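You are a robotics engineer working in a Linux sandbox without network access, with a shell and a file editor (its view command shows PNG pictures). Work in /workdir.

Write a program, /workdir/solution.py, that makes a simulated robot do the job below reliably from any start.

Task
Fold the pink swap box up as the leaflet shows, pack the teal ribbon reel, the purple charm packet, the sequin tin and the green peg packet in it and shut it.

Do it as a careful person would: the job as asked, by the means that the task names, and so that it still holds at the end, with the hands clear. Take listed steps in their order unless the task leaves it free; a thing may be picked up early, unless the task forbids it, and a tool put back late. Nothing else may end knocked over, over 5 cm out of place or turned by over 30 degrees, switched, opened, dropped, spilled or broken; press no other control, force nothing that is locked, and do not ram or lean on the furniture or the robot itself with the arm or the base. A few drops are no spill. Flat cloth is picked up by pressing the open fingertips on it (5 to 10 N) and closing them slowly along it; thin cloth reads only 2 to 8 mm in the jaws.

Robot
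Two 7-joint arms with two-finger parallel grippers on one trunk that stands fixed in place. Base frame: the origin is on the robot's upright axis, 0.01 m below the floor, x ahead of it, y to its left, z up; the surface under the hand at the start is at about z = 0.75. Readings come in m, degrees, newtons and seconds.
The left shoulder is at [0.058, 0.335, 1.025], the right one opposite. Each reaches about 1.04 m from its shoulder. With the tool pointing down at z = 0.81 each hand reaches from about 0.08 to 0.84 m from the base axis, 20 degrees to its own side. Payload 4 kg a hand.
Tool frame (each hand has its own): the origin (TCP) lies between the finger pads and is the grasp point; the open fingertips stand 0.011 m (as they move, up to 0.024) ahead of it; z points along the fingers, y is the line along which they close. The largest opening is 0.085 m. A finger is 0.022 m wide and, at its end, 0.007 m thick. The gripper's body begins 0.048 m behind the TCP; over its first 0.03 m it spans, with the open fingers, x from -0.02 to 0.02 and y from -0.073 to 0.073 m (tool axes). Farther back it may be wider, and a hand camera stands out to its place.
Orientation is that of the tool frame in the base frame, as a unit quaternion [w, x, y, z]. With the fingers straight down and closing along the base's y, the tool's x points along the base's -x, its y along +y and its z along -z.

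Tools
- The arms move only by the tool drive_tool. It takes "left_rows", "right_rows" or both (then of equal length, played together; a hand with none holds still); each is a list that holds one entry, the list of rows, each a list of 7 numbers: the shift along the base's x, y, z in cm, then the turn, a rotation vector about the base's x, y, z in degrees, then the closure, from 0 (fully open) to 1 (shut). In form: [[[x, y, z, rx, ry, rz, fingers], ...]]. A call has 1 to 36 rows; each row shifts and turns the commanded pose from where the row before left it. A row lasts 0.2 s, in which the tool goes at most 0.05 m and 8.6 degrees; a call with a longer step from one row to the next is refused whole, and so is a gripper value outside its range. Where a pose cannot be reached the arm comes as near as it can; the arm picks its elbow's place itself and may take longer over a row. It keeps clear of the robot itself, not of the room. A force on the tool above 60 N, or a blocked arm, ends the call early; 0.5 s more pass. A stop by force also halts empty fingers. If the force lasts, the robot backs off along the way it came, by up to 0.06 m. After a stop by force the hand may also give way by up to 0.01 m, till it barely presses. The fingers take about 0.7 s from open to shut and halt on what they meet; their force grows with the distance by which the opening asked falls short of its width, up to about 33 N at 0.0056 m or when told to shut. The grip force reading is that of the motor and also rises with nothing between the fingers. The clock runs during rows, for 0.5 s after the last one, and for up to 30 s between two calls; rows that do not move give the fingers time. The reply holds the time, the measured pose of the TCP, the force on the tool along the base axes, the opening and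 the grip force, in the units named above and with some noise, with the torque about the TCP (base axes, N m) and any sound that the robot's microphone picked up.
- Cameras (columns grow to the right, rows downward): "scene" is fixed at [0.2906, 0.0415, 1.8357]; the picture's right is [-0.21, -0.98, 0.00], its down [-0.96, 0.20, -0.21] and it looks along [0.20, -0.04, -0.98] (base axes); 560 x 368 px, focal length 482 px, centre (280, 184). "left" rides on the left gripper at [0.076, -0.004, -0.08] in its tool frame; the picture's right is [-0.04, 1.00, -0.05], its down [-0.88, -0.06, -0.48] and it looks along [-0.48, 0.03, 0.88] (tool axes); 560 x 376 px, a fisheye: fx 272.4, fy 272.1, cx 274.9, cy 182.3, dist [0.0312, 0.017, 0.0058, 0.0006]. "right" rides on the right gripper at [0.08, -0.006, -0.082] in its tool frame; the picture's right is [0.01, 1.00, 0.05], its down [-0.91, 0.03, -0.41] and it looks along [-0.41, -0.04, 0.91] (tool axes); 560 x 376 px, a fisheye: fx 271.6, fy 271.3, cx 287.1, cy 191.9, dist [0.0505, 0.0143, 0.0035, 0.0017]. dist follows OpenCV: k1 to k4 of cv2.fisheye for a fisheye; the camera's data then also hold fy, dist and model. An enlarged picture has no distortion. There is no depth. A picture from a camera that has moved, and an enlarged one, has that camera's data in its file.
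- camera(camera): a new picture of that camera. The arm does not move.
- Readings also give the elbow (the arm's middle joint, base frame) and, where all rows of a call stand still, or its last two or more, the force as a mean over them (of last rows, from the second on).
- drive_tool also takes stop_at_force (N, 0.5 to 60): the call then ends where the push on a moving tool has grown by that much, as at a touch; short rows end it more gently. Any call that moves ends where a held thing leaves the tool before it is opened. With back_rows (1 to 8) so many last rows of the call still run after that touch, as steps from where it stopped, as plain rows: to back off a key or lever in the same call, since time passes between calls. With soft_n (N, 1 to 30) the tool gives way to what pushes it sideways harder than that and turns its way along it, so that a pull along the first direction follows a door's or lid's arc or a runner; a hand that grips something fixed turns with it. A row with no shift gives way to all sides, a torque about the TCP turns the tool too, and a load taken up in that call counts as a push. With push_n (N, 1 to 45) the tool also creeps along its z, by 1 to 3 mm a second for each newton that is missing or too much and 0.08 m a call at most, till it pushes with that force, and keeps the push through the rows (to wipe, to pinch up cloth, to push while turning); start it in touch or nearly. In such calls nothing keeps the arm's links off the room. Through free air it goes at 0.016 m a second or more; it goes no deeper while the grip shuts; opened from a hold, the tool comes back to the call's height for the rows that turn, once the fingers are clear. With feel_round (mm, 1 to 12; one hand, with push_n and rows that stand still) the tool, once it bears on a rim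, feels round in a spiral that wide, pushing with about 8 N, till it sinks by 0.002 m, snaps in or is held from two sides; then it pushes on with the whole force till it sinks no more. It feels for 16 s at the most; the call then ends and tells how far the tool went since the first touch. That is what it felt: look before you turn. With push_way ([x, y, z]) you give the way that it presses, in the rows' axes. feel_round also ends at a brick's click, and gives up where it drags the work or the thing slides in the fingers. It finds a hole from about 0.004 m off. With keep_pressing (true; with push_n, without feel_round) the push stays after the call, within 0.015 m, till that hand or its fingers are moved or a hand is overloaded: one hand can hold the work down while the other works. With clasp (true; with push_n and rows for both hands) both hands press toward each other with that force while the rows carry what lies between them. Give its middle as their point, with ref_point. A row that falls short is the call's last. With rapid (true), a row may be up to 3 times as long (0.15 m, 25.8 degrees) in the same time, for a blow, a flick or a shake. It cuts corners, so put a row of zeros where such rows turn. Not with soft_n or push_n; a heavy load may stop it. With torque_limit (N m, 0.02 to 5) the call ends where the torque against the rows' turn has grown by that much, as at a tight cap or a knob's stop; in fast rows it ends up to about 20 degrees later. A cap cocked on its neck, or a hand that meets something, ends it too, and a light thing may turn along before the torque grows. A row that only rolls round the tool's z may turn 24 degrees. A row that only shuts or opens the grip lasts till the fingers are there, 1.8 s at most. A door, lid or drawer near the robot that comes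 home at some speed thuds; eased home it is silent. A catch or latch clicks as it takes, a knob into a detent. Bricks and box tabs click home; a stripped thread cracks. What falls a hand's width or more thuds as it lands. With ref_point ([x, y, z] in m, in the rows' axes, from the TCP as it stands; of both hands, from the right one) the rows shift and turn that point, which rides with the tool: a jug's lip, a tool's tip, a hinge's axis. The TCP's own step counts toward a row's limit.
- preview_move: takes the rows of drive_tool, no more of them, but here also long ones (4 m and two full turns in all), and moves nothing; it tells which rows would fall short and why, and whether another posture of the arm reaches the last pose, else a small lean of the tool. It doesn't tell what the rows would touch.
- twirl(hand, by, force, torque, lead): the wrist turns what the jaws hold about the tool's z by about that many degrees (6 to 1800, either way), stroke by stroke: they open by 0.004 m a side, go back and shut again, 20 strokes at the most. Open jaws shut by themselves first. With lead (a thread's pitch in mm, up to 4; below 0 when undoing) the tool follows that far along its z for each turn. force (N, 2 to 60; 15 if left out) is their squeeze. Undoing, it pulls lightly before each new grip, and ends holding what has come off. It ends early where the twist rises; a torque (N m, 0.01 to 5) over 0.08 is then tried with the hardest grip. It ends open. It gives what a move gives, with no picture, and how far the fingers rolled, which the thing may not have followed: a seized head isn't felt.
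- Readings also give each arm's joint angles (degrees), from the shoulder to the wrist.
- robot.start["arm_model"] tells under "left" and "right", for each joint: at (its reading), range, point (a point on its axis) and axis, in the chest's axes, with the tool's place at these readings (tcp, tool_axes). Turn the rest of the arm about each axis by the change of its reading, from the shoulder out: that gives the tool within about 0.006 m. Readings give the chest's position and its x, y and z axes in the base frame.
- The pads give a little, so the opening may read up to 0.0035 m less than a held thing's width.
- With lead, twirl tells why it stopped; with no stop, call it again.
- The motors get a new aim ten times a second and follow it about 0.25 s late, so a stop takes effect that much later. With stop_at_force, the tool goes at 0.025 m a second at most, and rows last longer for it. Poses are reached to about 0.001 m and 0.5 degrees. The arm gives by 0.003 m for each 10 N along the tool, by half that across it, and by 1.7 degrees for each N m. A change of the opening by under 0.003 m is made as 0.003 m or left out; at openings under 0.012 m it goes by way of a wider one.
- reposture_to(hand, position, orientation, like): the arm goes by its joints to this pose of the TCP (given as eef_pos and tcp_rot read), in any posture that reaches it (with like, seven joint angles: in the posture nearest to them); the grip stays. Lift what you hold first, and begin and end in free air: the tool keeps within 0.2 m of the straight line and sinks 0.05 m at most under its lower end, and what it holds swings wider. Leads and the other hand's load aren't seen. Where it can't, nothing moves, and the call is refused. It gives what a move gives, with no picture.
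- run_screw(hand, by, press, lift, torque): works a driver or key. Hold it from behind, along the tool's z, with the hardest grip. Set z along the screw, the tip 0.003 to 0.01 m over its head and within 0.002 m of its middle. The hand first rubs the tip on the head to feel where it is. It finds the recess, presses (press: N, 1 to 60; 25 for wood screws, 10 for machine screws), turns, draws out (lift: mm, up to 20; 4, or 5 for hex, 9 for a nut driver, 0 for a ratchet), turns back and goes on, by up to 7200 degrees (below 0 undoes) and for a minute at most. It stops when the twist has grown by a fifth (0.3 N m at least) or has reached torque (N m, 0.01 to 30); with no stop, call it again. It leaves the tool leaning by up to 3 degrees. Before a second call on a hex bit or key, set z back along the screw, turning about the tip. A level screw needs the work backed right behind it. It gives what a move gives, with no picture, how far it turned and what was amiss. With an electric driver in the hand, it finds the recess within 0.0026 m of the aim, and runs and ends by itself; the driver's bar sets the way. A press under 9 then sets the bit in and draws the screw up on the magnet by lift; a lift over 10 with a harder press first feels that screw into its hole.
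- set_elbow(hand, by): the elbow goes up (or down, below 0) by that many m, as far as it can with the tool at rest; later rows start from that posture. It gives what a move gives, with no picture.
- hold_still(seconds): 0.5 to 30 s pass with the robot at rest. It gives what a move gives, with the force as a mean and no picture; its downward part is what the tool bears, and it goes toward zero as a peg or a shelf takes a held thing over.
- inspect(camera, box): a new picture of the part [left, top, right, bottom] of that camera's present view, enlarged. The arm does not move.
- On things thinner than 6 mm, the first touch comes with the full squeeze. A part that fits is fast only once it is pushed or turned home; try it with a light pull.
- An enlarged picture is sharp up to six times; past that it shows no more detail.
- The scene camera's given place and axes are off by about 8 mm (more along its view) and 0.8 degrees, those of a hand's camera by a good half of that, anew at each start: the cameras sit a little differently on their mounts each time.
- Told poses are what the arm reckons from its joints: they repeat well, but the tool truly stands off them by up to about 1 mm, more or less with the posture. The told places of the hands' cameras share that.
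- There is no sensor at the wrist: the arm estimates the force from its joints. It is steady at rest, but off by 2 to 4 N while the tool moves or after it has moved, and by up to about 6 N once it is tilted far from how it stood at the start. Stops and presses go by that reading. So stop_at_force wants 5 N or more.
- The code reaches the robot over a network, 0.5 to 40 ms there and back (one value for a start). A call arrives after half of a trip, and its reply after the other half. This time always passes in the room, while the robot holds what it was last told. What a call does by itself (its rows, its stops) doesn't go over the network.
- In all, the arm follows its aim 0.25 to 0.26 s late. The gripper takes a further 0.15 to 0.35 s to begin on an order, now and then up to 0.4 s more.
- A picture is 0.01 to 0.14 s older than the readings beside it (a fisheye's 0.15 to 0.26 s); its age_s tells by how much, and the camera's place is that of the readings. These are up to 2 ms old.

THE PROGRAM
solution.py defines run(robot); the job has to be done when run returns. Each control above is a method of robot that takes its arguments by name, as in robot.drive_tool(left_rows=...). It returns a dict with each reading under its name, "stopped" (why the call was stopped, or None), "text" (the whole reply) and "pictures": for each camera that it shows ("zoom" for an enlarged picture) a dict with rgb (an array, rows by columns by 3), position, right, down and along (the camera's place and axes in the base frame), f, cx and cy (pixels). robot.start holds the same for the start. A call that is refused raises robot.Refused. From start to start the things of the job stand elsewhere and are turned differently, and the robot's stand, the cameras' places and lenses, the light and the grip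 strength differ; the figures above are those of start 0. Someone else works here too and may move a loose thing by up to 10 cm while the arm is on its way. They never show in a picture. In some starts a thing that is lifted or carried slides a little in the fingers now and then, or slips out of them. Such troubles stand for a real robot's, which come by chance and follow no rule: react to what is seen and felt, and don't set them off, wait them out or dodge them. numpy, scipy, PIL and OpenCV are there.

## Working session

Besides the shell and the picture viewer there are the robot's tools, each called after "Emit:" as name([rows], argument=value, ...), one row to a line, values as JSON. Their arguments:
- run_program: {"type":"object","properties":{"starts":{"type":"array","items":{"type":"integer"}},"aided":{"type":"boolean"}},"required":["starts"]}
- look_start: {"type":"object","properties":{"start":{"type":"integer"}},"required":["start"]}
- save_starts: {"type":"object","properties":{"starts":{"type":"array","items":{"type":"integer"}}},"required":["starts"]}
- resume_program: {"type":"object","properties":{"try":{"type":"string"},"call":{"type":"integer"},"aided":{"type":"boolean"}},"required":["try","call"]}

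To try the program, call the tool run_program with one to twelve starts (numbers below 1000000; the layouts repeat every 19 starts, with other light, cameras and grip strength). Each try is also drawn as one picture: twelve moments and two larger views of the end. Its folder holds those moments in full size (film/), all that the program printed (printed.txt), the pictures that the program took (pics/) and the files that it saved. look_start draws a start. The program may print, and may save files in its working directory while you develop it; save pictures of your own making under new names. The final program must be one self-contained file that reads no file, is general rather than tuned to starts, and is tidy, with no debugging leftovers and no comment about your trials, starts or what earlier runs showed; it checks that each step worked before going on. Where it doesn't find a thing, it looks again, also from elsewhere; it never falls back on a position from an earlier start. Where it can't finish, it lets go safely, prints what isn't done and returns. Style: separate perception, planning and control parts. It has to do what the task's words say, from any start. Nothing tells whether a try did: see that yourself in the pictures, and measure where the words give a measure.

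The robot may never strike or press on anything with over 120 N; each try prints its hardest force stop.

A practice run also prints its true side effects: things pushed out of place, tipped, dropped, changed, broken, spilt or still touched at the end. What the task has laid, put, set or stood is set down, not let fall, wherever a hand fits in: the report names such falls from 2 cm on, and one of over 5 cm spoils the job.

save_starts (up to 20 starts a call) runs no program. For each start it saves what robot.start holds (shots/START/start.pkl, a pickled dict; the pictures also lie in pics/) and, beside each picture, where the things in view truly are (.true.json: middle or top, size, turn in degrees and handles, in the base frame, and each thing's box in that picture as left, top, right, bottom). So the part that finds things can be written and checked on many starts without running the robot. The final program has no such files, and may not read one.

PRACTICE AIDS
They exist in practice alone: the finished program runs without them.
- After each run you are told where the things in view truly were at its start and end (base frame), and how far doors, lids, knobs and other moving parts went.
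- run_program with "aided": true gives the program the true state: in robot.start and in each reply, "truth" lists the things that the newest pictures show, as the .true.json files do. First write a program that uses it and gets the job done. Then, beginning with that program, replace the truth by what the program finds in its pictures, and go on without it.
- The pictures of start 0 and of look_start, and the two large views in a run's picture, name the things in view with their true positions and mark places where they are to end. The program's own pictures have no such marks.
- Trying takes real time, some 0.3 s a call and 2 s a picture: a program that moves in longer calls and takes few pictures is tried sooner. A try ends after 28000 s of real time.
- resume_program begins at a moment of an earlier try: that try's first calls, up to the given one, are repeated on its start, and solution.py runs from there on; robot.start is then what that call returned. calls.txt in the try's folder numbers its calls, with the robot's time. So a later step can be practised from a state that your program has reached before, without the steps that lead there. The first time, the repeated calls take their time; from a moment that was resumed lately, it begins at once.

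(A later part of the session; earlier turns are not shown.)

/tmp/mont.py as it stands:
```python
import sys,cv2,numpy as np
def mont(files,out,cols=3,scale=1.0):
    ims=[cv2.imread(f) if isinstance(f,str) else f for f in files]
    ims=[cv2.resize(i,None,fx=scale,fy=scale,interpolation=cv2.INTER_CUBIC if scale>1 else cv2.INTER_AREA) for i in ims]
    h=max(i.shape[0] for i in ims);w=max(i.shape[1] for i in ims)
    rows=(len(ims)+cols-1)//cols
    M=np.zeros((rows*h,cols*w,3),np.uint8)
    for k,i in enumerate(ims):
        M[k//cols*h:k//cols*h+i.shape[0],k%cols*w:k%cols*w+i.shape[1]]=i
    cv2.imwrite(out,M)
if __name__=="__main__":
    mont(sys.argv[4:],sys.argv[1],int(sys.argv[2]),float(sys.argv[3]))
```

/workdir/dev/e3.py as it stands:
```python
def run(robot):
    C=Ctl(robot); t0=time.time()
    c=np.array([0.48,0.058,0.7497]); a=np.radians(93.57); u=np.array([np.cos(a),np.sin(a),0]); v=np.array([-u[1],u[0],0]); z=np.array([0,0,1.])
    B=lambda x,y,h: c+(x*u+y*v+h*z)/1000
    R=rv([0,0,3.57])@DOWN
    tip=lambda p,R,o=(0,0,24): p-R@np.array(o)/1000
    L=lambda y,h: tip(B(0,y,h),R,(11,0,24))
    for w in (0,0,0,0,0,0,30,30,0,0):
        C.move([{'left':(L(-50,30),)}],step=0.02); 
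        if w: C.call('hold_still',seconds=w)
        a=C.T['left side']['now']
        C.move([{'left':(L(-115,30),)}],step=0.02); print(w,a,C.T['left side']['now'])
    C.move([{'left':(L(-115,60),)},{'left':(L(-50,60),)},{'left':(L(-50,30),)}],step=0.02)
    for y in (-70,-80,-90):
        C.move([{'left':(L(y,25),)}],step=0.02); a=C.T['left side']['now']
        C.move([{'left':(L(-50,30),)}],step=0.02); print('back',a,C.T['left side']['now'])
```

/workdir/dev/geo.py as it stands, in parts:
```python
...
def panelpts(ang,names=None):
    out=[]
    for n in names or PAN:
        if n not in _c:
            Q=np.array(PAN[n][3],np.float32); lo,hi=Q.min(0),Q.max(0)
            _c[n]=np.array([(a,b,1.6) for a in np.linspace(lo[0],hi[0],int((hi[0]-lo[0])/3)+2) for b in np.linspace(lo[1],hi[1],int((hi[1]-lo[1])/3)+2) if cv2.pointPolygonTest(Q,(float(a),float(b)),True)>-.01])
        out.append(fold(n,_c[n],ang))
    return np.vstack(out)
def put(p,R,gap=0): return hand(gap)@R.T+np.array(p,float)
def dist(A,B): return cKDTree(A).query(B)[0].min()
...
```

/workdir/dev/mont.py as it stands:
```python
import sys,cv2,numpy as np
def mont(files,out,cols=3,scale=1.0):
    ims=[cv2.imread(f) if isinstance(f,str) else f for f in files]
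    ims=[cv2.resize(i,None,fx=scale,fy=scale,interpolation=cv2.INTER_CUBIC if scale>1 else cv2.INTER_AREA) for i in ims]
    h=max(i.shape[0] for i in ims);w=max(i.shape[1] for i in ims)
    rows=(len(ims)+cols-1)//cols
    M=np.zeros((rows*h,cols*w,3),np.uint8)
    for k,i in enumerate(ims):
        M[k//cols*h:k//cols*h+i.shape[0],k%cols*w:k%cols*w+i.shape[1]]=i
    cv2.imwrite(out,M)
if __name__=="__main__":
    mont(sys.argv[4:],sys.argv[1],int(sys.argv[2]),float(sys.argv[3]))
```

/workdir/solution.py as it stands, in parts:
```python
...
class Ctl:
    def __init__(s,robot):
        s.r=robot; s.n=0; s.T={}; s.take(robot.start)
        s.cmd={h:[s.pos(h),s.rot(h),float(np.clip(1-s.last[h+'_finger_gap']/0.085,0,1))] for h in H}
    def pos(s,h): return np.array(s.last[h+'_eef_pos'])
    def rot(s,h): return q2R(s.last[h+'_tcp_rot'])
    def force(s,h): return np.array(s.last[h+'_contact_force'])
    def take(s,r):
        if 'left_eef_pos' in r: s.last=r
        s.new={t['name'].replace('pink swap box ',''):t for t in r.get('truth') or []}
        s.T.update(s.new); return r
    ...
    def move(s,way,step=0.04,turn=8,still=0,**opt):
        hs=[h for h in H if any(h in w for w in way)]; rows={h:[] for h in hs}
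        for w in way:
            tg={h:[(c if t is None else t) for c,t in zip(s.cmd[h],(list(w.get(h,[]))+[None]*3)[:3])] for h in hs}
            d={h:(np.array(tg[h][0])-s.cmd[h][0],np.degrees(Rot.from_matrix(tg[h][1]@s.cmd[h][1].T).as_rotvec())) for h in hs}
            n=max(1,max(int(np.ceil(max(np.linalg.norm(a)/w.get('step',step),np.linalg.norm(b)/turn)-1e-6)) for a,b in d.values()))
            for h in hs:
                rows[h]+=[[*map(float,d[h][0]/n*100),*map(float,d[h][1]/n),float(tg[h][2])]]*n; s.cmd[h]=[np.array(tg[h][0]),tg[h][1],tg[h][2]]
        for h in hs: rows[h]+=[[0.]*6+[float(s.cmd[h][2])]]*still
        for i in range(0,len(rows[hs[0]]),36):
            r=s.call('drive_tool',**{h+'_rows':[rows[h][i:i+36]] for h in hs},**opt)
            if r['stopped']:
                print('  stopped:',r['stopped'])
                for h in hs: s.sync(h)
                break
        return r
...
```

```bash
cd /workdir; cat > dev/lib1.py <<'E'
import numpy as np, json, time
from scipy.spatial.transform import Rotation as Rot
HANDS=('left','right'); UP=np.array([0,0,1.])
def rv(v): return Rot.from_rotvec(np.radians(v)).as_matrix()
def cs(a): return np.cos(np.radians(a)),np.sin(np.radians(a))
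class Frame:
    def __init__(s,o,yaw):
        c,n=cs(yaw); s.o=np.array(o,float); s.side=np.sign(n); s.M=np.array([[c,n,0],[-n*s.side,c*s.side,0],[0,0,1]]).T
        s.A,s.B=HANDS if s.side>0 else HANDS[::-1]
    def pt(s,p): return s.o+s.M@np.array(p,float)
    def loc(s,p): return s.M.T@(p-s.o)
    def att(s,cam=90,lean=0,to=0):
        c,n=cs(to); Q=rv(lean*np.array([-n,c,0])); x=s.M@Q@[*cs(cam),0]; z=s.M@Q@-UP
        return np.c_[x,np.cross(z,x),z]
class Ctl:
    def __init__(s,robot):
        s.r=robot; s.n=0; s.T={}; s.take(robot.start)
        s.cmd={h:[s.pos(h),s.rot(h),s.last[h+'_finger_gap']*1000] for h in HANDS}
    def pos(s,h): return np.array(s.last[h+'_eef_pos'])*1000+s.rot(h)[:,2]*24
    def rot(s,h): q=s.last[h+'_tcp_rot']; return Rot.from_quat([*q[1:],q[0]]).as_matrix()
    def force(s,h): return np.array(s.last.get(h+'_mean force',s.last[h+'_contact_force']))
    def take(s,r):
        if 'left_eef_pos' in r: s.last=r
        s.new={t['name'].replace('pink swap box ',''):t for t in r.get('truth') or []}
        for l in r['text'].split('\n'):
            if not l.startswith(('left_','right_','time_s','chest','left joints','right joints')) and 'cx and cy' not in l and l: print('   >',l[:150 if 'as was asked' not in l else 18])
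        s.T.update(s.new); return r
    def call(s,name,**k):
        s.n+=1; return s.take(getattr(s.r,name)(**k))
    def sync(s,h): s.cmd[h][0]=s.pos(h)
    def move(s,way,step=40,turn=8,still=0,**opt):
        hs=[h for h in HANDS if any(h in w for w in way)]; rows={h:[] for h in hs}
        for w in way:
            tg={h:[(c if t is None else t) for c,t in zip(s.cmd[h],(list(w.get(h,[]))+[None]*3)[:3])] for h in hs}
            d={h:(np.array(tg[h][0])-s.cmd[h][0],np.degrees(Rot.from_matrix(tg[h][1]@s.cmd[h][1].T).as_rotvec())) for h in hs}
            n=max(1,max(int(np.ceil(max(np.linalg.norm(a)/w.get('step',step),np.linalg.norm(b)/turn)-1e-6)) for a,b in d.values()))
            for h in hs:
                R=s.cmd[h][1]
                for i in range(n):
                    R2=rv(d[h][1]/n)@R; dp=d[h][0]/n-24*(R2-R)[:,2]; R=R2
                    rows[h].append([*map(float,dp/10),*map(float,d[h][1]/n),float(np.clip(1-tg[h][2]/85,0,1))])
                s.cmd[h]=[np.array(tg[h][0]),tg[h][1],tg[h][2]]
        for h in hs: rows[h]+=[[0.]*6+[rows[h][-1][6]]]*still
        for i in range(0,len(rows[hs[0]]),36):
            r=s.call('drive_tool',**{h+'_rows':[rows[h][i:i+36]] for h in hs},**opt)
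            if r['stopped']:
                for h in hs: s.sync(h)
                break
        return r
    def go(s,h,p=None,R=None,g=None,**k): return s.move([{h:(p,R,g)}],**k)
    def path(s,h,pts,R=None,g=None,**k): return s.move([{h:(s.F.pt(p),R,g)} for p in pts],**k)
    def hop(s,h,p,R,g=0,z=90):
        a=s.F.loc(s.cmd[h][0]); 
        return s.move([{h:(s.F.pt([*a[:2],max(z,a[2])]),)},{h:(s.F.pt([*p[:2],max(z,p[2])]),R,g)},{h:(s.F.pt(p),)}],step=30)
    def ang(s): return ' '.join(f"{''.join(w[0] for w in n.split()[:-1])+n.split()[-1]}={t['now']:.0f}" for n,t in sorted(s.new.items()) if 'now' in t and abs(t['now'])>0.9)
    def show(s,tag,h):
        b=s.T['pink swap box']; f=lambda v:','.join(f'{x:.1f}' for x in v)
        print(s.n,tag,h[0],f(s.F.loc(s.pos(h))),'e',f(s.F.M.T@(s.pos(h)-s.cmd[h][0])),'F',f(s.F.M.T@s.force(h)),'|',s.ang(),'|',np.round(s.F.loc(np.array(b['centre'])*1000)).astype(int),b['yaw'],b.get('tilt'))
def pin(C,h,p,R,z=90):
    C.hop(h,(*p,22),R,z=z)
    C.path(h,[(*p,-2)],step=3,stop_at_force=6)
    C.go(h,C.cmd[h][0]-11*UP,step=4)
def raise_panel(C,h,hinge,out,width,R,final,hold,z=90):
    hinge=np.array([*hinge,1.6]); out=np.array([*out,0.])
    arc=lambda r,a,dz=0: hinge+(11+r*cs(a)[0])*out+(r*cs(a)[1]+dz)*UP
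    C.hop(h,arc(width+7,0,12),R,z=z)
    C.path(h,[arc(width+7,0,-4)],step=3,stop_at_force=6)
    dz=C.F.loc(C.cmd[h][0])[2]-1.6-1
    C.path(h,[arc(width+6,0,dz),arc(width-7,0,dz)],step=3,still=2); C.show('edge',h)
    C.path(h,[arc(width-6.5,a,dz) for a in range(3,61,3)],step=3,still=2); C.show('60',h)
    r=width-11
    C.path(h,[arc(width-8,66,dz),arc(r,75)]+[arc(r,a) for a in np.linspace(82,final,9)],step=8)
    C.call('hold_still',seconds=hold); C.show('over',h)
    C.path(h,[arc(r,a) for a in np.linspace(final,60,7)],step=12); C.show('rest',h)
def ear(C,h,su,sv,R,final):
    def P(a,r=36,off=14.5): c,n=cs(a); return (su*(83.2+r*c+off*n),sv*(85-r*n+off*c),15)
    C.hop(h,P(0,off=40),R)
    C.path(h,[P(a) for a in np.linspace(0,final,16)],step=8,still=5); C.show('ear over',h)
    C.path(h,[P(a) for a in np.linspace(final,55,8)],step=12); C.show('ear rest',h)
E
cat > dev/e5.py <<'E'
def run(robot):
    C=Ctl(robot); F=C.F=Frame([480,58.4,749.7],93.57); A,B=F.A,F.B
    C.hop(B,(-150,-100,150),F.att(90,10,180))
    pin(C,A,(22,0),F.att(90,40,0))
    for s in(-1,1): raise_panel(C,B,(0,s*81.5),(0,s),48.5,F.att(90,10,180),138,8)
    for s in(1,-1): ear(C,B,-1,s,F.att(90,0,180),150)
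    C.hop(B,(-150,0,100),F.att(90,35,180))
    C.hop(A,(150,0,100),F.att(90,0,0))
    pin(C,B,(-10,0),F.att(90,30,180))
    for s in(1,-1): ear(C,A,1,s,F.att(90,0,0),150)
    C.hop(A,(200,0,100),F.att(90,0,0)); C.show('end',A)
    C.call('camera',camera='left'); C.call('camera',camera='right')
E
cat dev/lib1.py dev/e5.py > solution.py
```

```text
(no output)
```

Emit:
run_program(starts=[0], aided=true)

```text
start 0: the program ran to its end; ended at 112 s after 38 calls; force stops 0; side effects: swap box is still touched; picture: runs/011_start0/film.png
truly, at the start (base frame, m): pink swap box middle [0.48, 0.058, 0.751], turned -176.0 degrees; teal ribbon reel middle [0.595, 0.382, 0.759], turned 146.0 degrees; pink swap box inside top [0.48, 0.057, 0.753], turned -176.0 degrees; purple charm packet middle [0.643, -0.376, 0.759], turned -118.0 degrees; sequin tin middle [0.426, 0.412, 0.76], turned 52.0 degrees; green peg packet middle [0.497, -0.311, 0.758], turned 176.0 degrees; pink swap box wall top middle [0.471, 0.196, 0.751], turned to -0.0 degrees (shut 90.0, open 0.0); pink swap box inner wall middle [0.47, 0.223, 0.751], turned to 0.0 degrees (shut 90.0, open 0.0); pink swap box front wall middle [0.473, 0.169, 0.751], turned to -0.0 degrees (shut 90.0, open 0.0); pink swap box left front ear middle [0.578, 0.177, 0.751], turned to -0.0 degrees (shut 90.0, open 0.0); pink swap box right front ear middle [0.368, 0.164, 0.751], turned to -0.0 degrees (shut 90.0, open 0.0); pink swap box right lid wing middle [0.398, -0.167, 0.751], turned to 0.0 degrees (shut 90.0, open 0.0); pink swap box lid middle [0.493, -0.158, 0.751], turned to 0.0 degrees (shut 90.0, open 0.0); pink swap box left side middle [0.585, 0.065, 0.751], turned to 0.0 degrees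 (shut 90.0, open 0.0); pink swap box lid flap middle [0.5, -0.258, 0.751], turned to 0.0 degrees (shut 90.0, open 0.0); pink swap box right back ear middle [0.382, -0.058, 0.751], turned to 0.0 degrees (shut 90.0, open 0.0)
truly, at the end (base frame, m): pink swap box middle [0.487, 0.057, 0.751], turned -177.0 degrees; teal ribbon reel middle [0.595, 0.382, 0.759], turned 146.0 degrees; pink swap box inside top [0.487, 0.056, 0.753], turned -177.0 degrees; purple charm packet middle [0.643, -0.376, 0.759], turned -118.0 degrees; sequin tin middle [0.426, 0.412, 0.76], turned 52.0 degrees; green peg packet middle [0.497, -0.311, 0.758], turned 176.0 degrees; pink swap box back wall middle [0.493, -0.053, 0.751], turned to 0.0 degrees (shut 90.0, open 0.0); pink swap box right side middle [0.382, 0.052, 0.752], turned to 0.2 degrees (shut 90.0, open 0.0); pink swap box left side middle [0.593, 0.063, 0.752], turned to 1.1 degrees (shut 90.0, open 0.0); pink swap box front wall middle [0.482, 0.168, 0.751], turned to -0.0 degrees (shut 90.0, open 0.0); pink swap box right back ear middle [0.388, -0.058, 0.752], turned to 0.0 degrees (shut 90.0, open 0.0); pink swap box inner wall middle [0.479, 0.222, 0.751], turned to -0.0 degrees (shut 90.0, open 0.0); pink swap box left back ear middle [0.598, -0.047, 0.752], turned to 0.0 degrees (shut 90.0, open 0.0); pink swap box wall top middle [0.48, 0.195, 0.751], turned to -0.0 degrees (shut 90.0, open 0.0); pink swap box right front ear middle [0.376, 0.164, 0.752], turned to 0.0 degrees (shut 90.0, open 0.0); pink swap box left front ear middle [0.587, 0.175, 0.752], turned to -0.0 degrees (shut 90.0, open 0.0)
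truly, parts that move: pink swap box wall top turns from 90 (shut) to 0 (open) degrees: -0 at the start, -0 to -0 on the way, -0 at the end; pink swap box inner wall turns from 90 (shut) to 0 (open) degrees: 0 at the start, 0 to 0 on the way, -0 at the end; pink swap box front wall turns from 90 (shut) to 0 (open) degrees: -0 at the start, -0 to -0 on the way, -0 at the end; pink swap box left front ear turns from 90 (shut) to 0 (open) degrees: -0 at the start, -0 to -0 on the way, -0 at the end; pink swap box right front ear turns from 90 (shut) to 0 (open) degrees: -0 at the start, -0 to -0 on the way, 0 at the end; pink swap box right lid wing turns from 90 (shut) to 0 (open) degrees: 0 at the start, 0 to 0 on the way, 0 at the end; pink swap box lid turns from 90 (shut) to 0 (open) degrees: 0 at the start, 0 to 0 on the way, -0 at the end; pink swap box left side turns from 90 (shut) to 0 (open) degrees: 0 at the start, 0 to 1.2 on the way, 1.1 at the end
   > stopped in row 8 (
   > stopped in row 6 (
7 edge r -1.0,-136.3,1.0 e -1.0,-2.3,1.1 F 0.6,-5.0,0.8 |  | [-1  4  1] -176.0 0
8 60 r 0.1,-114.5,35.7 e 0.1,-1.0,-0.6 F 2.0,-1.0,-0.4 | lside=1 | [-1  5  1] -177.0 0
10 over r -0.1,-64.7,26.5 e -0.1,-0.1,-0.2 F 0.7,-0.4,0.7 | lside=1 | [-1  5  1] -177.0 0
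11 rest r -0.1,-111.0,32.9 e -0.1,0.2,-1.2 F 0.8,-0.1,-0.1 | lside=1 | [-1  5  1] -177.0 0
   > stopped in row 6 (
14 edge r 0.7,134.6,0.8 e 0.7,0.6,1.0 F 0.7,2.1,2.2 | lside=1 | [-2 -6  1] -177.0 0
15 60 r 0.5,113.9,35.4 e 0.5,0.4,-0.8 F 0.3,-0.3,-0.4 | lside=1 | [-2 -7  1] -177.0 0
17 over r 0.3,64.2,26.3 e 0.3,-0.4,-0.4 F 0.9,-0.4,0.5 | lside=1 | [-2 -7  1] -177.0 0
18 rest r 0.6,111.5,34.1 e 0.6,0.2,-0.0 F 0.9,-1.2,-0.2 | lside=1 | [-2 -7  1] -177.0 0
20 ear over r -59.2,54.1,15.5 e 0.1,-0.3,0.5 F -0.3,0.2,-0.6 | lside=1 | [-2 -7  1] -177.0 0
21 ear rest r -115.5,63.6,15.0 e 0.3,-0.2,0.0 F 0.2,-0.8,0.3 | lside=1 | [-2 -7  1] -177.0 0
23 ear over r -59.2,-54.4,15.2 e 0.0,0.0,0.2 F -0.7,0.4,-0.1 | lside=1 | [-2 -7  1] -177.0 0
24 ear rest r -115.8,-64.5,15.0 e -0.1,-0.7,0.0 F 0.8,-0.0,-0.4 | lside=1 | [-2 -7  1] -177.0 0
   > stopped in row 8 (
31 ear over l 58.6,53.8,26.3 e -0.6,-0.6,11.3 F 0.8,-0.1,-1.2 | lside=1 | [-2 -7  1] -177.0 0
32 ear rest l 115.1,63.4,25.9 e -0.6,-0.4,10.9 F 0.3,-1.0,-2.4 | lside=1 | [-2 -7  1] -177.0 0
34 ear over l 59.2,-55.0,26.3 e -0.1,-0.6,11.3 F 0.9,1.0,-2.8 | lside=1 | [-2 -7  1] -177.0 0
35 ear rest l 115.3,-64.2,26.3 e -0.4,-0.3,11.3 F -1.0,0.9,-3.2 | lside=1 | [-2 -7  1] -177.0 0
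36 end l 199.5,-0.3,111.3 e -0.5,-0.3,11.3 F 0.1,-0.2,-2.5 | lside=1 | [-2 -7  1] -177.0 0
   > taken
   > taken
```

```bash
cd /workdir; head -n 16 runs/011*/printed.txt; python3 dev/mont.py v/a.png 2 1 $(ls runs/011*/pics/*.png | tail -2)
```

```text
   > stopped in row 8 (
   > stopped in row 6 (
7 edge r -1.0,-136.3,1.0 e -1.0,-2.3,1.1 F 0.6,-5.0,0.8 |  | [-1  4  1] -176.0 0
8 60 r 0.1,-114.5,35.7 e 0.1,-1.0,-0.6 F 2.0,-1.0,-0.4 | lside=1 | [-1  5  1] -177.0 0
10 over r -0.1,-64.7,26.5 e -0.1,-0.1,-0.2 F 0.7,-0.4,0.7 | lside=1 | [-1  5  1] -177.0 0
11 rest r -0.1,-111.0,32.9 e -0.1,0.2,-1.2 F 0.8,-0.1,-0.1 | lside=1 | [-1  5  1] -177.0 0
   > stopped in row 6 (
14 edge r 0.7,134.6,0.8 e 0.7,0.6,1.0 F 0.7,2.1,2.2 | lside=1 | [-2 -6  1] -177.0 0
15 60 r 0.5,113.9,35.4 e 0.5,0.4,-0.8 F 0.3,-0.3,-0.4 | lside=1 | [-2 -7  1] -177.0 0
17 over r 0.3,64.2,26.3 e 0.3,-0.4,-0.4 F 0.9,-0.4,0.5 | lside=1 | [-2 -7  1] -177.0 0
18 rest r 0.6,111.5,34.1 e 0.6,0.2,-0.0 F 0.9,-1.2,-0.2 | lside=1 | [-2 -7  1] -177.0 0
20 ear over r -59.2,54.1,15.5 e 0.1,-0.3,0.5 F -0.3,0.2,-0.6 | lside=1 | [-2 -7  1] -177.0 0
21 ear rest r -115.5,63.6,15.0 e 0.3,-0.2,0.0 F 0.2,-0.8,0.3 | lside=1 | [-2 -7  1] -177.0 0
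23 ear over r -59.2,-54.4,15.2 e 0.0,0.0,0.2 F -0.7,0.4,-0.1 | lside=1 | [-2 -7  1] -177.0 0
24 ear rest r -115.8,-64.5,15.0 e -0.1,-0.7,0.0 F 0.8,-0.0,-0.4 | lside=1 | [-2 -7  1] -177.0 0
   > stopped in row 8 (
```

View /workdir/v/a.png

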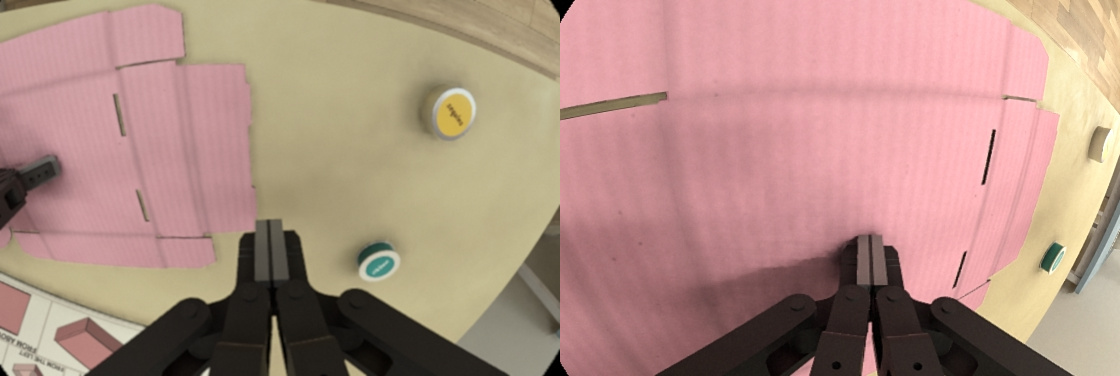

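```bash
cd /workdir
python3 - <<'E'
s=open('dev/lib1.py').read()
s=s.replace("""    C.path(h,[arc(width+7,0,-4)],step=3,stop_at_force=6)
    dz=C.F.loc(C.cmd[h][0])[2]-1.6-1""","""    C.path(h,[arc(width+7,0,-3.5)],step=3,still=2); C.show('down',h)
    dz=C.F.loc(C.pos(h))[2]-1.6-1""")
s=s.replace("for h in hs: s.sync(h)","for h in HANDS: s.sync(h)").replace("'cx and cy' not in l and l:","'cx and cy' not in l and l and l!='taken':")
open('dev/lib1.py','w').write(s)
E
cat dev/lib1.py dev/e5.py > solution.py
cat > dev/last.sh <<'E'
#!/bin/bash
# last.sh N cols scale: montage of the last N pictures of the newest run
d=$(ls -d /workdir/runs/* | tail -1); python3 /workdir/dev/mont.py /workdir/v/a.png ${2:-2} ${3:-1} $(ls $d/pics/*.png | tail -$1)
E
chmod +x dev/last.sh
```

```text
(no output)
```

Emit:
run_program(starts=[0], aided=true)

```text
start 0: the program ran to its end; ended at 113 s after 38 calls; force stops 0; side effects: swap box is still touched; picture: runs/012_start0/film.png
truly, at the start (base frame, m): pink swap box middle [0.48, 0.058, 0.751], turned -176.0 degrees; teal ribbon reel middle [0.595, 0.382, 0.759], turned 146.0 degrees; pink swap box inside top [0.48, 0.057, 0.753], turned -176.0 degrees; purple charm packet middle [0.643, -0.376, 0.759], turned -118.0 degrees; sequin tin middle [0.426, 0.412, 0.76], turned 52.0 degrees; green peg packet middle [0.497, -0.311, 0.758], turned 176.0 degrees; pink swap box wall top middle [0.471, 0.196, 0.751], turned to -0.0 degrees (shut 90.0, open 0.0); pink swap box inner wall middle [0.47, 0.223, 0.751], turned to 0.0 degrees (shut 90.0, open 0.0); pink swap box front wall middle [0.473, 0.169, 0.751], turned to -0.0 degrees (shut 90.0, open 0.0); pink swap box left front ear middle [0.578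, 0.177, 0.751], turned to -0.0 degrees (shut 90.0, open 0.0); pink swap box right front ear middle [0.368, 0.164, 0.751], turned to -0.0 degrees (shut 90.0, open 0.0); pink swap box right lid wing middle [0.398, -0.167, 0.751], turned to 0.0 degrees (shut 90.0, open 0.0); pink swap box lid middle [0.493, -0.158, 0.751], turned to 0.0 degrees (shut 90.0, open 0.0); pink swap box left side middle [0.585, 0.065, 0.751], turned to 0.0 degrees (shut 90.0, open 0.0); pink swap box lid flap middle [0.5, -0.258, 0.751], turned to 0.0 degrees (shut 90.0, open 0.0); pink swap box right back ear middle [0.382, -0.058, 0.751], turned to 0.0 degrees (shut 90.0, open 0.0)
truly, at the end (base frame, m): pink swap box middle [0.482, 0.059, 0.751], turned -176.0 degrees; teal ribbon reel middle [0.595, 0.382, 0.759], turned 146.0 degrees; pink swap box inside top [0.483, 0.057, 0.753], turned -176.0 degrees; purple charm packet middle [0.643, -0.376, 0.759], turned -118.0 degrees; sequin tin middle [0.426, 0.412, 0.76], turned 52.0 degrees; green peg packet middle [0.497, -0.311, 0.758], turned 176.0 degrees; pink swap box back wall middle [0.49, -0.051, 0.751], turned to 0.0 degrees (shut 90.0, open 0.0); pink swap box right side middle [0.377, 0.052, 0.751], turned to 0.0 degrees (shut 90.0, open 0.0); pink swap box left side middle [0.588, 0.066, 0.751], turned to 0.1 degrees (shut 90.0, open 0.0); pink swap box inner wall middle [0.472, 0.224, 0.751], turned to -0.0 degrees (shut 90.0, open 0.0); pink swap box front wall middle [0.475, 0.17, 0.751], turned to 0.0 degrees (shut 90.0, open 0.0); pink swap box wall top middle [0.473, 0.197, 0.751], turned to -0.0 degrees (shut 90.0, open 0.0); pink swap box right back ear middle [0.384, -0.058, 0.751], turned to 0.0 degrees (shut 90.0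, open 0.0); pink swap box left back ear middle [0.595, -0.044, 0.751], turned to 0.0 degrees (shut 90.0, open 0.0); pink swap box right front ear middle [0.37, 0.164, 0.751], turned to 0.0 degrees (shut 90.0, open 0.0); pink swap box left front ear middle [0.58, 0.178, 0.751], turned to 0.0 degrees (shut 90.0, open 0.0)
truly, parts that move: pink swap box wall top turns from 90 (shut) to 0 (open) degrees: -0 at the start, -0 to -0 on the way, -0 at the end; pink swap box inner wall turns from 90 (shut) to 0 (open) degrees: 0 at the start, 0 to 0 on the way, -0 at the end; pink swap box front wall turns from 90 (shut) to 0 (open) degrees: -0 at the start, -0 to -0 on the way, 0 at the end; pink swap box left front ear turns from 90 (shut) to 0 (open) degrees: -0 at the start, -0 to -0 on the way, 0 at the end; pink swap box right front ear turns from 90 (shut) to 0 (open) degrees: -0 at the start, -0 to -0 on the way, 0 at the end; pink swap box right lid wing turns from 90 (shut) to 0 (open) degrees: 0 at the start, 0 to 0 on the way, 0 at the end; pink swap box lid turns from 90 (shut) to 0 (open) degrees: 0 at the start, 0 to 0 on the way, -0 at the end; pink swap box left side turns from 90 (shut) to 0 (open) degrees: 0 at the start, 0 to 0.8 on the way, 0.1 at the end
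   > stopped in row 8 (
6 down r 0.8,-147.9,0.9 e 0.8,0.1,2.8 F -0.2,0.3,5.6 |  | [0 0 1] -176.0 0
7 edge r -0.7,-140.2,1.7 e -0.7,-6.2,1.8 F 2.5,-10.9,-0.1 |  | [0 0 1] -177.0 0
8 60 r 0.0,-114.1,36.2 e 0.0,-0.6,-0.1 F 1.6,-1.1,-0.1 |  | [0 1 1] -177.0 0
10 over r 0.2,-64.6,26.5 e 0.2,0.0,-0.2 F 0.8,-0.5,1.0 |  | [0 0 1] -177.0 0
11 rest r -0.3,-111.7,34.0 e -0.3,-0.4,-0.1 F 1.0,-0.5,-0.1 |  | [0 0 1] -177.0 0
13 down r 0.0,148.1,0.8 e 0.0,0.1,2.7 F -1.7,0.6,6.8 |  | [0 0 1] -177.0 0
14 edge r -0.7,140.3,0.7 e -0.7,6.3,1.0 F -1.1,10.3,3.8 |  | [0 0 1] -177.0 0
15 60 r 0.5,113.2,36.0 e 0.5,-0.3,-0.2 F 0.1,0.0,-0.4 |  | [-1 -2  1] -176.0 0
17 over r 0.0,64.4,26.8 e 0.0,-0.3,0.1 F 0.9,-1.1,0.5 |  | [-1 -2  1] -176.0 0
18 rest r 0.1,110.9,34.0 e 0.1,-0.4,-0.1 F -0.1,-0.7,-0.5 |  | [-1 -2  1] -176.0 0
20 ear over r -59.1,53.8,15.1 e 0.2,-0.6,0.1 F 0.7,-1.0,-0.1 |  | [-1 -2  1] -176.0 0
21 ear rest r -115.6,63.4,15.3 e 0.1,-0.5,0.3 F 0.5,-1.5,-0.2 |  | [-1 -2  1] -176.0 0
23 ear over r -58.7,-55.0,15.1 e 0.6,-0.6,0.1 F 0.4,-0.4,-0.5 |  | [-1 -2  1] -176.0 0
24 ear rest r -115.4,-64.0,14.9 e 0.4,-0.2,-0.1 F 0.5,-0.1,-0.1 |  | [-1 -2  1] -176.0 0
   > stopped in row 8 (
31 ear over l 59.2,54.5,15.2 e -0.1,0.1,0.2 F 0.4,-0.1,-2.3 |  | [ 0 -2  1] -176.0 0
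32 ear rest l 115.9,64.1,15.4 e 0.1,0.2,0.4 F -1.5,-1.7,-1.4 |  | [ 0 -2  1] -176.0 0
34 ear over l 59.6,-53.6,15.6 e 0.4,0.8,0.6 F -0.0,0.5,-1.4 |  | [ 0 -2  1] -176.0 0
35 ear rest l 116.2,-64.0,15.6 e 0.5,-0.1,0.6 F -1.3,-0.8,-1.4 |  | [ 0 -2  1] -176.0 0
36 end l 200.4,0.2,100.5 e 0.4,0.2,0.5 F 1.3,-0.7,-1.9 |  | [ 0 -2  1] -176.0 0
```

```bash
cd /workdir; dev/last.sh 2
```

```text
(no output)
```

View /workdir/v/a.png

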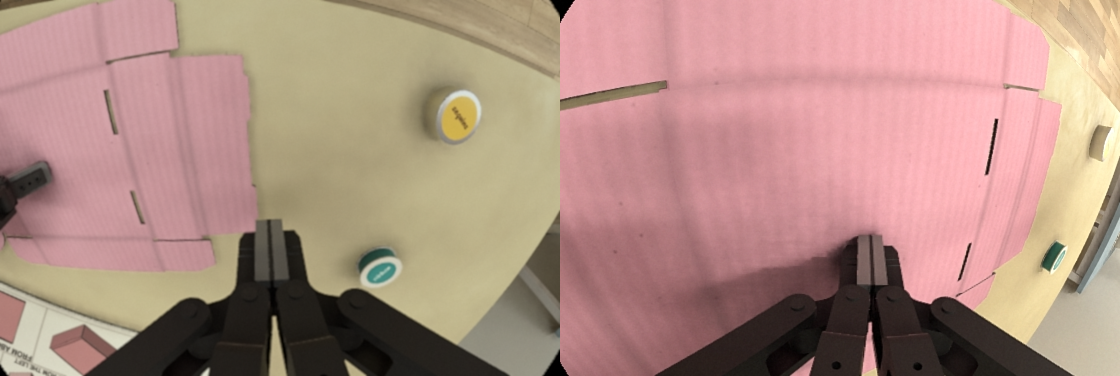

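```bash
cd /workdir; cat >> dev/lib1.py <<'E'
def home(C):
    for h,s in zip(HANDS,(1,-1)):
        C.call('reposture_to',hand=h,position=[0.45,s*0.33,1.0],orientation=[0,1,0,0],like=[0,15,0,95,0,70,0])
        C.cmd[h][:2]=C.pos(h),C.rot(h); print(C.last[h+'_joint angles'])
E
cat > dev/e6.py <<'E'
def run(robot):
    C=Ctl(robot); F=C.F=Frame([480,58.4,749.7],93.57); A,B=F.A,F.B
    home(C)
    pin(C,A,(15,0),F.att(270,35,0))
    for cam,lean,half,ins in((180,0,6.5,(7,4,2.5)),(180,5,6.5,(7,4,2.5)),(180,-8,6.5,(7,4)),(270,0,11,(7,4))):
      for inter in ins:
        R=F.att(cam,lean,270); hinge=np.array([0,-81.5,1.6]); out=np.array([0,-1.,0]); width=48.5; h=B
        arc=lambda r,a,dz=0: hinge+(half+r*cs(a)[0])*out+(r*cs(a)[1]+dz)*UP
        C.hop(h,arc(width+6,0,8),R,z=30)
        C.path(h,[arc(width+6,0,-3.5)],step=3)
        dz=C.F.loc(C.pos(h))[2]-1.6-1
        C.path(h,[arc(width+5,0,dz),arc(width-inter,0,dz)],step=3,still=2); p=F.loc(C.pos(h)); f=F.M.T@C.force(h)
        C.path(h,[arc(width-inter,a,dz) for a in range(3,25,3)],step=3)
        print(cam,lean,inter,np.round(p[1:],1),np.round(f[1:],1),'->',C.ang(),np.round((F.M.T@C.force(h))[1:],1))
        C.path(h,[arc(width+10,25),arc(width+10,40),arc(40,45),arc(38,0,0),arc(38,0,8)],step=12)
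E
cat dev/lib1.py dev/e6.py > solution.py
```

```text
(no output)
```

Emit:
run_program(starts=[0], aided=true)

```text
start 0: the program ran to its end; ended at 117 s after 55 calls; force stops 0; side effects: swap box is still touched; picture: runs/013_start0/film.png
truly, at the start (base frame, m): pink swap box middle [0.48, 0.058, 0.751], turned -176.0 degrees; teal ribbon reel middle [0.595, 0.382, 0.759], turned 146.0 degrees; pink swap box inside top [0.48, 0.057, 0.753], turned -176.0 degrees; purple charm packet middle [0.643, -0.376, 0.759], turned -118.0 degrees; sequin tin middle [0.426, 0.412, 0.76], turned 52.0 degrees; green peg packet middle [0.497, -0.311, 0.758], turned 176.0 degrees; pink swap box wall top middle [0.471, 0.196, 0.751], turned to -0.0 degrees (shut 90.0, open 0.0); pink swap box inner wall middle [0.47, 0.223, 0.751], turned to 0.0 degrees (shut 90.0, open 0.0); pink swap box front wall middle [0.473, 0.169, 0.751], turned to -0.0 degrees (shut 90.0, open 0.0); pink swap box left front ear middle [0.578, 0.177, 0.751], turned to -0.0 degrees (shut 90.0, open 0.0); pink swap box right front ear middle [0.368, 0.164, 0.751], turned to -0.0 degrees (shut 90.0, open 0.0); pink swap box right lid wing middle [0.398, -0.167, 0.751], turned to 0.0 degrees (shut 90.0, open 0.0); pink swap box lid middle [0.493, -0.158, 0.751], turned to 0.0 degrees (shut 90.0, open 0.0); pink swap box left side middle [0.585, 0.065, 0.751], turned to 0.0 degrees (shut 90.0, open 0.0); pink swap box lid flap middle [0.5, -0.258, 0.751], turned to 0.0 degrees (shut 90.0, open 0.0); pink swap box right back ear middle [0.382, -0.058, 0.751], turned to 0.0 degrees (shut 90.0, open 0.0)
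truly, at the end (base frame, m): pink swap box middle [0.478, 0.056, 0.751], turned -177.0 degrees; teal ribbon reel middle [0.595, 0.382, 0.759], turned 146.0 degrees; pink swap box inside top [0.478, 0.055, 0.753], turned -177.0 degrees; purple charm packet middle [0.643, -0.376, 0.759], turned -118.0 degrees; sequin tin middle [0.426, 0.412, 0.76], turned 52.0 degrees; green peg packet middle [0.497, -0.311, 0.758], turned 176.0 degrees; pink swap box left side middle [0.583, 0.061, 0.752], turned to 2.6 degrees (shut 90.0, open 0.0); pink swap box front wall middle [0.473, 0.167, 0.751], turned to 0.1 degrees (shut 90.0, open 0.0); pink swap box wall top middle [0.472, 0.194, 0.751], turned to -0.0 degrees (shut 90.0, open 0.0); pink swap box right side middle [0.372, 0.052, 0.751], turned to 0.0 degrees (shut 90.0, open 0.0); pink swap box left front ear middle [0.578, 0.173, 0.753], turned to 0.1 degrees (shut 90.0, open 0.0); pink swap box left back ear middle [0.588, -0.049, 0.753], turned to 0.1 degrees (shut 90.0, open 0.0); pink swap box right front ear middle [0.367, 0.164, 0.751], turned to 0.0 degrees (shut 90.0, open 0.0); pink swap box inner wall middle [0.47, 0.221, 0.751], turned to -0.0 degrees (shut 90.0, open 0.0); pink swap box back wall middle [0.483, -0.054, 0.751], turned to 0.0 degrees (shut 90.0, open 0.0); pink swap box right back ear middle [0.377, -0.059, 0.751], turned to 0.0 degrees (shut 90.0, open 0.0)
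truly, parts that move: pink swap box wall top turns from 90 (shut) to 0 (open) degrees: -0 at the start, -0 to -0 on the way, -0 at the end; pink swap box inner wall turns from 90 (shut) to 0 (open) degrees: 0 at the start, 0 to 0 on the way, -0 at the end; pink swap box front wall turns from 90 (shut) to 0 (open) degrees: -0 at the start, -0 to 0.1 on the way, 0.1 at the end; pink swap box left front ear turns from 90 (shut) to 0 (open) degrees: -0 at the start, -0 to 0.1 on the way, 0.1 at the end; pink swap box right front ear turns from 90 (shut) to 0 (open) degrees: -0 at the start, -0 to -0 on the way, 0 at the end; pink swap box right lid wing turns from 90 (shut) to 0 (open) degrees: 0 at the start, 0 to 0 on the way, 0 at the end; pink swap box lid turns from 90 (shut) to 0 (open) degrees: 0 at the start, 0 to 0 on the way, 0 at the end; pink swap box left side turns from 90 (shut) to 0 (open) degrees: 0 at the start, 0 to 18.3 on the way, 2.6 at the end
[-2.5, 13.9, -2.9, 99.3, 0.6, 66.7, -0.6]
[-0.7, 13.9, -0.4, 99.3, -0.1, 66.8, 0.3]
   > stopped in row 8 (
180 0 7 [-134.6    0.2] [-8.8  0. ] -> lside=16 [-9.5 -2.3]
180 0 4 [-134.5    0.3] [-3.3  3. ] -> lside=2 [-0.8 -0.1]
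180 0 2.5 [-135.5    0.2] [-2.8  3.6] -> lside=3 [-0.3 -0.2]
180 5 7 [-133.6    0.6] [-8.2  1.2] -> lside=17 [-9.7 -3.2]
180 5 4 [-134.     0.6] [-3.1  3.3] -> lside=2 [ 0.1 -1.1]
180 5 2.5 [-136.1    0.6] [-3.7  3.6] -> lside=4 [-0.4 -0.4]
180 -8 7 [-134.2    0.8] [-6.6  2.4] -> lside=17 [-9.7 -3.1]
180 -8 4 [-134.8    0.8] [-4.2  3.5] -> lside=3 [-1.1 -0.2]
270 0 7 [-138.9    0.3] [-7.8  2.4] -> lside=17 [-11.   -2.3]
270 0 4 [-139.3    0.4] [-4.2  3.9] -> lside=18 [-6.9 -4.1]
```

```bash
cd /workdir
python3 - <<'E'
s=open('dev/lib1.py').read()
i=s.index('def raise_panel'); j=s.index('def ear')
s=s[:i]+'''def raise_panel(C,h,hinge,to,width,cam,final,hold,z=90):
    hinge=np.array([*hinge,1.6]); out=np.array([*cs(to),0.]); R=C.F.att(cam,3,to)
    arc=lambda r,a,dz=0,half=6.5: hinge+(half+r*cs(a)[0])*out+(r*cs(a)[1]+dz)*UP
    C.hop(h,arc(width+7,0,10),R,z=z)
    C.path(h,[arc(width+7,0,-3.5)],step=4)
    dz=C.F.loc(C.pos(h))[2]-1.6-1
    C.path(h,[arc(width+6,0,dz),arc(width-8.5,0,dz)],step=3,still=2); C.show('edge',h)
    C.path(h,[arc(width-8+a/30,a,dz) for a in range(3,61,3)],step=3,still=2); C.show('60',h)
    C.path(h,[arc(width+10,50,dz),arc(width+14,0,4),arc(width,22,-14,14.5)]+[arc(width-11,a,np.interp(a,[30,90],[-9,-6]),np.interp(a,[30,90],[24,14.5])) for a in np.linspace(30,final,13)],step=8)
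    C.call('hold_still',seconds=hold); C.show('over',h)
    C.path(h,[arc(width-11,a,-6,14.5) for a in np.linspace(final,60,7)],step=12); C.show('rest',h)
'''+s[j:]
s=s.replace('-11*UP','-14*UP')
open('dev/lib1.py','w').write(s)
import sys; sys.path.insert(0,'dev')
from geo import *
walls=['sideN','sideF','bearN','bearF','fearN','fearF']
for s,n in((-1,'F'),(1,'N')):
    Bp=np.vstack([put((0,s*v,z),att(180,3,90*s)) for v,z in((62,20),(80,30),(110,42),(130,25),(147,0))])
    W=np.vstack([panelpts({'sideF':80,'side'+n:a},walls) for a in(70,90,110,136)])
    for lean in(25,30,35):
        A=put((12,0,6),att(270,lean,0)); print(n,lean,dist(A,Bp),dist(A,W))
Bp=put((-55,-54,15),att(180)); print(dist(put((12,0,6),att(270,30,0)),Bp))
E
cat > dev/e5.py <<'E'
def run(robot):
    C=Ctl(robot); F=C.F=Frame([480,58.4,749.7],93.57); A,B=F.A,F.B
    home(C)
    pin(C,A,(12,0),F.att(270,33,0))
    for s in(-1,1): raise_panel(C,B,(0,s*81.5),90*s,48.5,180,140,8)
    for s in(1,-1): ear(C,B,-1,s,F.att(180),150)
    C.hop(B,(-150,0,100),F.att(270,30,180))
    C.hop(A,(150,0,100),F.att(0))
    pin(C,B,(-12,0),F.att(270,30,180))
    for s in(1,-1): ear(C,A,1,s,F.att(0),150)
    C.hop(A,(200,0,100),F.att(270)); C.show('end',A)
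    C.call('camera',camera='left'); C.call('camera',camera='right')
E
cat dev/lib1.py dev/e5.py > solution.py
```

```text
F 25 0.5418200510729141 31.613871904159954
F 30 0.3617832314657943 31.635580017243644
F 35 1.0596093461378386 31.613251045417435
N 25 0.5418200510729221 31.61387190415996
N 30 0.3617832314657674 31.63558001724365
N 35 1.0596093461378424 31.613251045417442
25.833359507923124
```

Emit:
run_program(starts=[0], aided=true)

```text
start 0: the program ran to its end; ended at 137 s after 39 calls; force stops 0; side effects: swap box is still touched; picture: runs/014_start0/film.png
truly, at the start (base frame, m): pink swap box middle [0.48, 0.058, 0.751], turned -176.0 degrees; teal ribbon reel middle [0.595, 0.382, 0.759], turned 146.0 degrees; pink swap box inside top [0.48, 0.057, 0.753], turned -176.0 degrees; purple charm packet middle [0.643, -0.376, 0.759], turned -118.0 degrees; sequin tin middle [0.426, 0.412, 0.76], turned 52.0 degrees; green peg packet middle [0.497, -0.311, 0.758], turned 176.0 degrees; pink swap box wall top middle [0.471, 0.196, 0.751], turned to -0.0 degrees (shut 90.0, open 0.0); pink swap box inner wall middle [0.47, 0.223, 0.751], turned to 0.0 degrees (shut 90.0, open 0.0); pink swap box front wall middle [0.473, 0.169, 0.751], turned to -0.0 degrees (shut 90.0, open 0.0); pink swap box left front ear middle [0.578, 0.177, 0.751], turned to -0.0 degrees (shut 90.0, open 0.0); pink swap box right front ear middle [0.368, 0.164, 0.751], turned to -0.0 degrees (shut 90.0, open 0.0); pink swap box right lid wing middle [0.398, -0.167, 0.751], turned to 0.0 degrees (shut 90.0, open 0.0); pink swap box lid middle [0.493, -0.158, 0.751], turned to 0.0 degrees (shut 90.0, open 0.0); pink swap box left side middle [0.585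, 0.065, 0.751], turned to 0.0 degrees (shut 90.0, open 0.0); pink swap box lid flap middle [0.5, -0.258, 0.751], turned to 0.0 degrees (shut 90.0, open 0.0); pink swap box right back ear middle [0.382, -0.058, 0.751], turned to 0.0 degrees (shut 90.0, open 0.0)
truly, at the end (base frame, m): pink swap box middle [0.482, 0.058, 0.751], turned -176.0 degrees; teal ribbon reel middle [0.595, 0.382, 0.759], turned 146.0 degrees; pink swap box inside top [0.482, 0.057, 0.753], turned -176.0 degrees; purple charm packet middle [0.643, -0.376, 0.759], turned -118.0 degrees; sequin tin middle [0.426, 0.412, 0.76], turned 52.0 degrees; green peg packet middle [0.497, -0.311, 0.758], turned 176.0 degrees; pink swap box back wall middle [0.489, -0.052, 0.751], turned to 0.0 degrees (shut 90.0, open 0.0); pink swap box left side middle [0.587, 0.066, 0.756], turned to 10.8 degrees (shut 90.0, open 0.0); pink swap box right side middle [0.376, 0.051, 0.751], turned to 0.0 degrees (shut 90.0, open 0.0); pink swap box inner wall middle [0.47, 0.223, 0.751], turned to -0.0 degrees (shut 90.0, open 0.0); pink swap box front wall middle [0.474, 0.169, 0.751], turned to 0.0 degrees (shut 90.0, open 0.0); pink swap box wall top middle [0.472, 0.196, 0.751], turned to -0.0 degrees (shut 90.0, open 0.0); pink swap box left back ear middle [0.594, -0.044, 0.756], turned to 0.0 degrees (shut 90.0, open 0.0); pink swap box right back ear middle [0.384, -0.059, 0.751], turned to 0.0 degrees (shut 90.0, open 0.0); pink swap box left front ear middle [0.579, 0.178, 0.756], turned to -0.0 degrees (shut 90.0, open 0.0); pink swap box right front ear middle [0.369, 0.163, 0.751], turned to 0.0 degrees (shut 90.0, open 0.0)
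truly, parts that move: pink swap box wall top turns from 90 (shut) to 0 (open) degrees: -0 at the start, -0 to -0 on the way, -0 at the end; pink swap box inner wall turns from 90 (shut) to 0 (open) degrees: 0 at the start, 0 to 0 on the way, -0 at the end; pink swap box front wall turns from 90 (shut) to 0 (open) degrees: -0 at the start, -0 to -0 on the way, 0 at the end; pink swap box left front ear turns from 90 (shut) to 0 (open) degrees: -0 at the start, -0 to -0 on the way, -0 at the end; pink swap box right front ear turns from 90 (shut) to 0 (open) degrees: -0 at the start, -0 to -0 on the way, 0 at the end; pink swap box right lid wing turns from 90 (shut) to 0 (open) degrees: 0 at the start, 0 to 0 on the way, 0 at the end; pink swap box lid turns from 90 (shut) to 0 (open) degrees: 0 at the start, 0 to 0 on the way, -0 at the end; pink swap box left side turns from 90 (shut) to 0 (open) degrees: 0 at the start, 0 to 10.8 on the way, 10.8 at the end
[-2.0, 13.9, -2.5, 99.2, 0.9, 66.8, -0.6]
[-0.8, 14.0, -0.7, 99.2, 0.1, 66.9, 0.2]
   > stopped in row 8 (
8 edge r -0.5,-134.2,1.9 e -0.5,-6.2,2.5 F 2.4,-12.9,-0.0 | lside=2 | [0 0 1] -176.0 0
9 60 r -0.3,-108.6,36.3 e -0.3,0.6,0.1 F -0.2,-1.3,-0.4 | lside=11 | [0 0 1] -177.0 0
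11 over r 0.0,-68.1,22.0 e 0.0,-0.8,2.3 F 0.3,-4.1,2.1 | lside=11 | [0 0 1] -177.0 0
12 rest r -0.3,-113.5,27.9 e -0.3,1.2,-0.1 F 0.5,0.1,0.3 | lside=11 | [0 0 1] -177.0 0
15 edge r 0.2,135.2,0.4 e 0.2,7.2,1.2 F -0.6,10.7,5.6 | lside=11 | [-1  1  1] -177.0 0
16 60 r 0.2,110.0,36.6 e 0.2,0.8,0.6 F 0.8,0.1,0.2 | lside=11 | [-1 -1  1] -176.0 0
18 over r 0.1,67.7,21.5 e 0.1,0.4,1.8 F -0.5,2.1,2.5 | lside=11 | [-1 -1  1] -176.0 0
19 rest r 0.3,115.3,29.3 e 0.3,0.5,1.3 F 1.3,-0.3,0.0 | lside=11 | [-1 -1  1] -176.0 0
21 ear over r -59.5,54.7,15.9 e -0.2,0.3,0.9 F -0.7,-0.6,-0.4 | lside=11 | [-1 -1  1] -176.0 0
22 ear rest r -115.5,64.0,15.9 e 0.2,0.1,0.9 F 1.3,-1.2,0.2 | lside=11 | [-1 -1  1] -176.0 0
24 ear over r -58.9,-53.9,16.4 e 0.4,0.5,1.4 F -0.4,0.1,-0.1 | lside=11 | [-1 -1  1] -176.0 0
25 ear rest r -116.2,-63.7,16.0 e -0.5,0.1,1.0 F 0.7,-0.6,0.3 | lside=11 | [-1 -1  1] -176.0 0
   > stopped in row 8 (
32 ear over l 59.3,54.4,15.7 e 0.1,-0.0,0.7 F 0.5,0.6,-0.3 | lside=11 | [ 0 -1  1] -176.0 0
33 ear rest l 115.8,64.2,15.2 e 0.0,0.4,0.2 F 1.4,0.1,-1.6 | lside=11 | [ 0 -1  1] -176.0 0
35 ear over l 59.5,-54.0,15.7 e 0.2,0.4,0.7 F 1.8,-0.5,-1.8 | lside=11 | [ 0 -1  1] -176.0 0
36 ear rest l 116.2,-63.4,14.5 e 0.5,0.4,-0.5 F 0.2,-0.5,-1.7 | lside=11 | [-1 -2  1] -176.0 0
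37 end l 200.5,-0.5,100.0 e 0.5,-0.5,0.0 F -0.3,0.1,-1.4 | lside=11 | [-1 -2  1] -176.0 0
```

```bash
cd /workdir; head -n 9 runs/014*/printed.txt; dev/last.sh 2
```

```text
[-2.0, 13.9, -2.5, 99.2, 0.9, 66.8, -0.6]
[-0.8, 14.0, -0.7, 99.2, 0.1, 66.9, 0.2]
   > stopped in row 8 (
8 edge r -0.5,-134.2,1.9 e -0.5,-6.2,2.5 F 2.4,-12.9,-0.0 | lside=2 | [0 0 1] -176.0 0
9 60 r -0.3,-108.6,36.3 e -0.3,0.6,0.1 F -0.2,-1.3,-0.4 | lside=11 | [0 0 1] -177.0 0
11 over r 0.0,-68.1,22.0 e 0.0,-0.8,2.3 F 0.3,-4.1,2.1 | lside=11 | [0 0 1] -177.0 0
12 rest r -0.3,-113.5,27.9 e -0.3,1.2,-0.1 F 0.5,0.1,0.3 | lside=11 | [0 0 1] -177.0 0
15 edge r 0.2,135.2,0.4 e 0.2,7.2,1.2 F -0.6,10.7,5.6 | lside=11 | [-1  1  1] -177.0 0
16 60 r 0.2,110.0,36.6 e 0.2,0.8,0.6 F 0.8,0.1,0.2 | lside=11 | [-1 -1  1] -176.0 0
```

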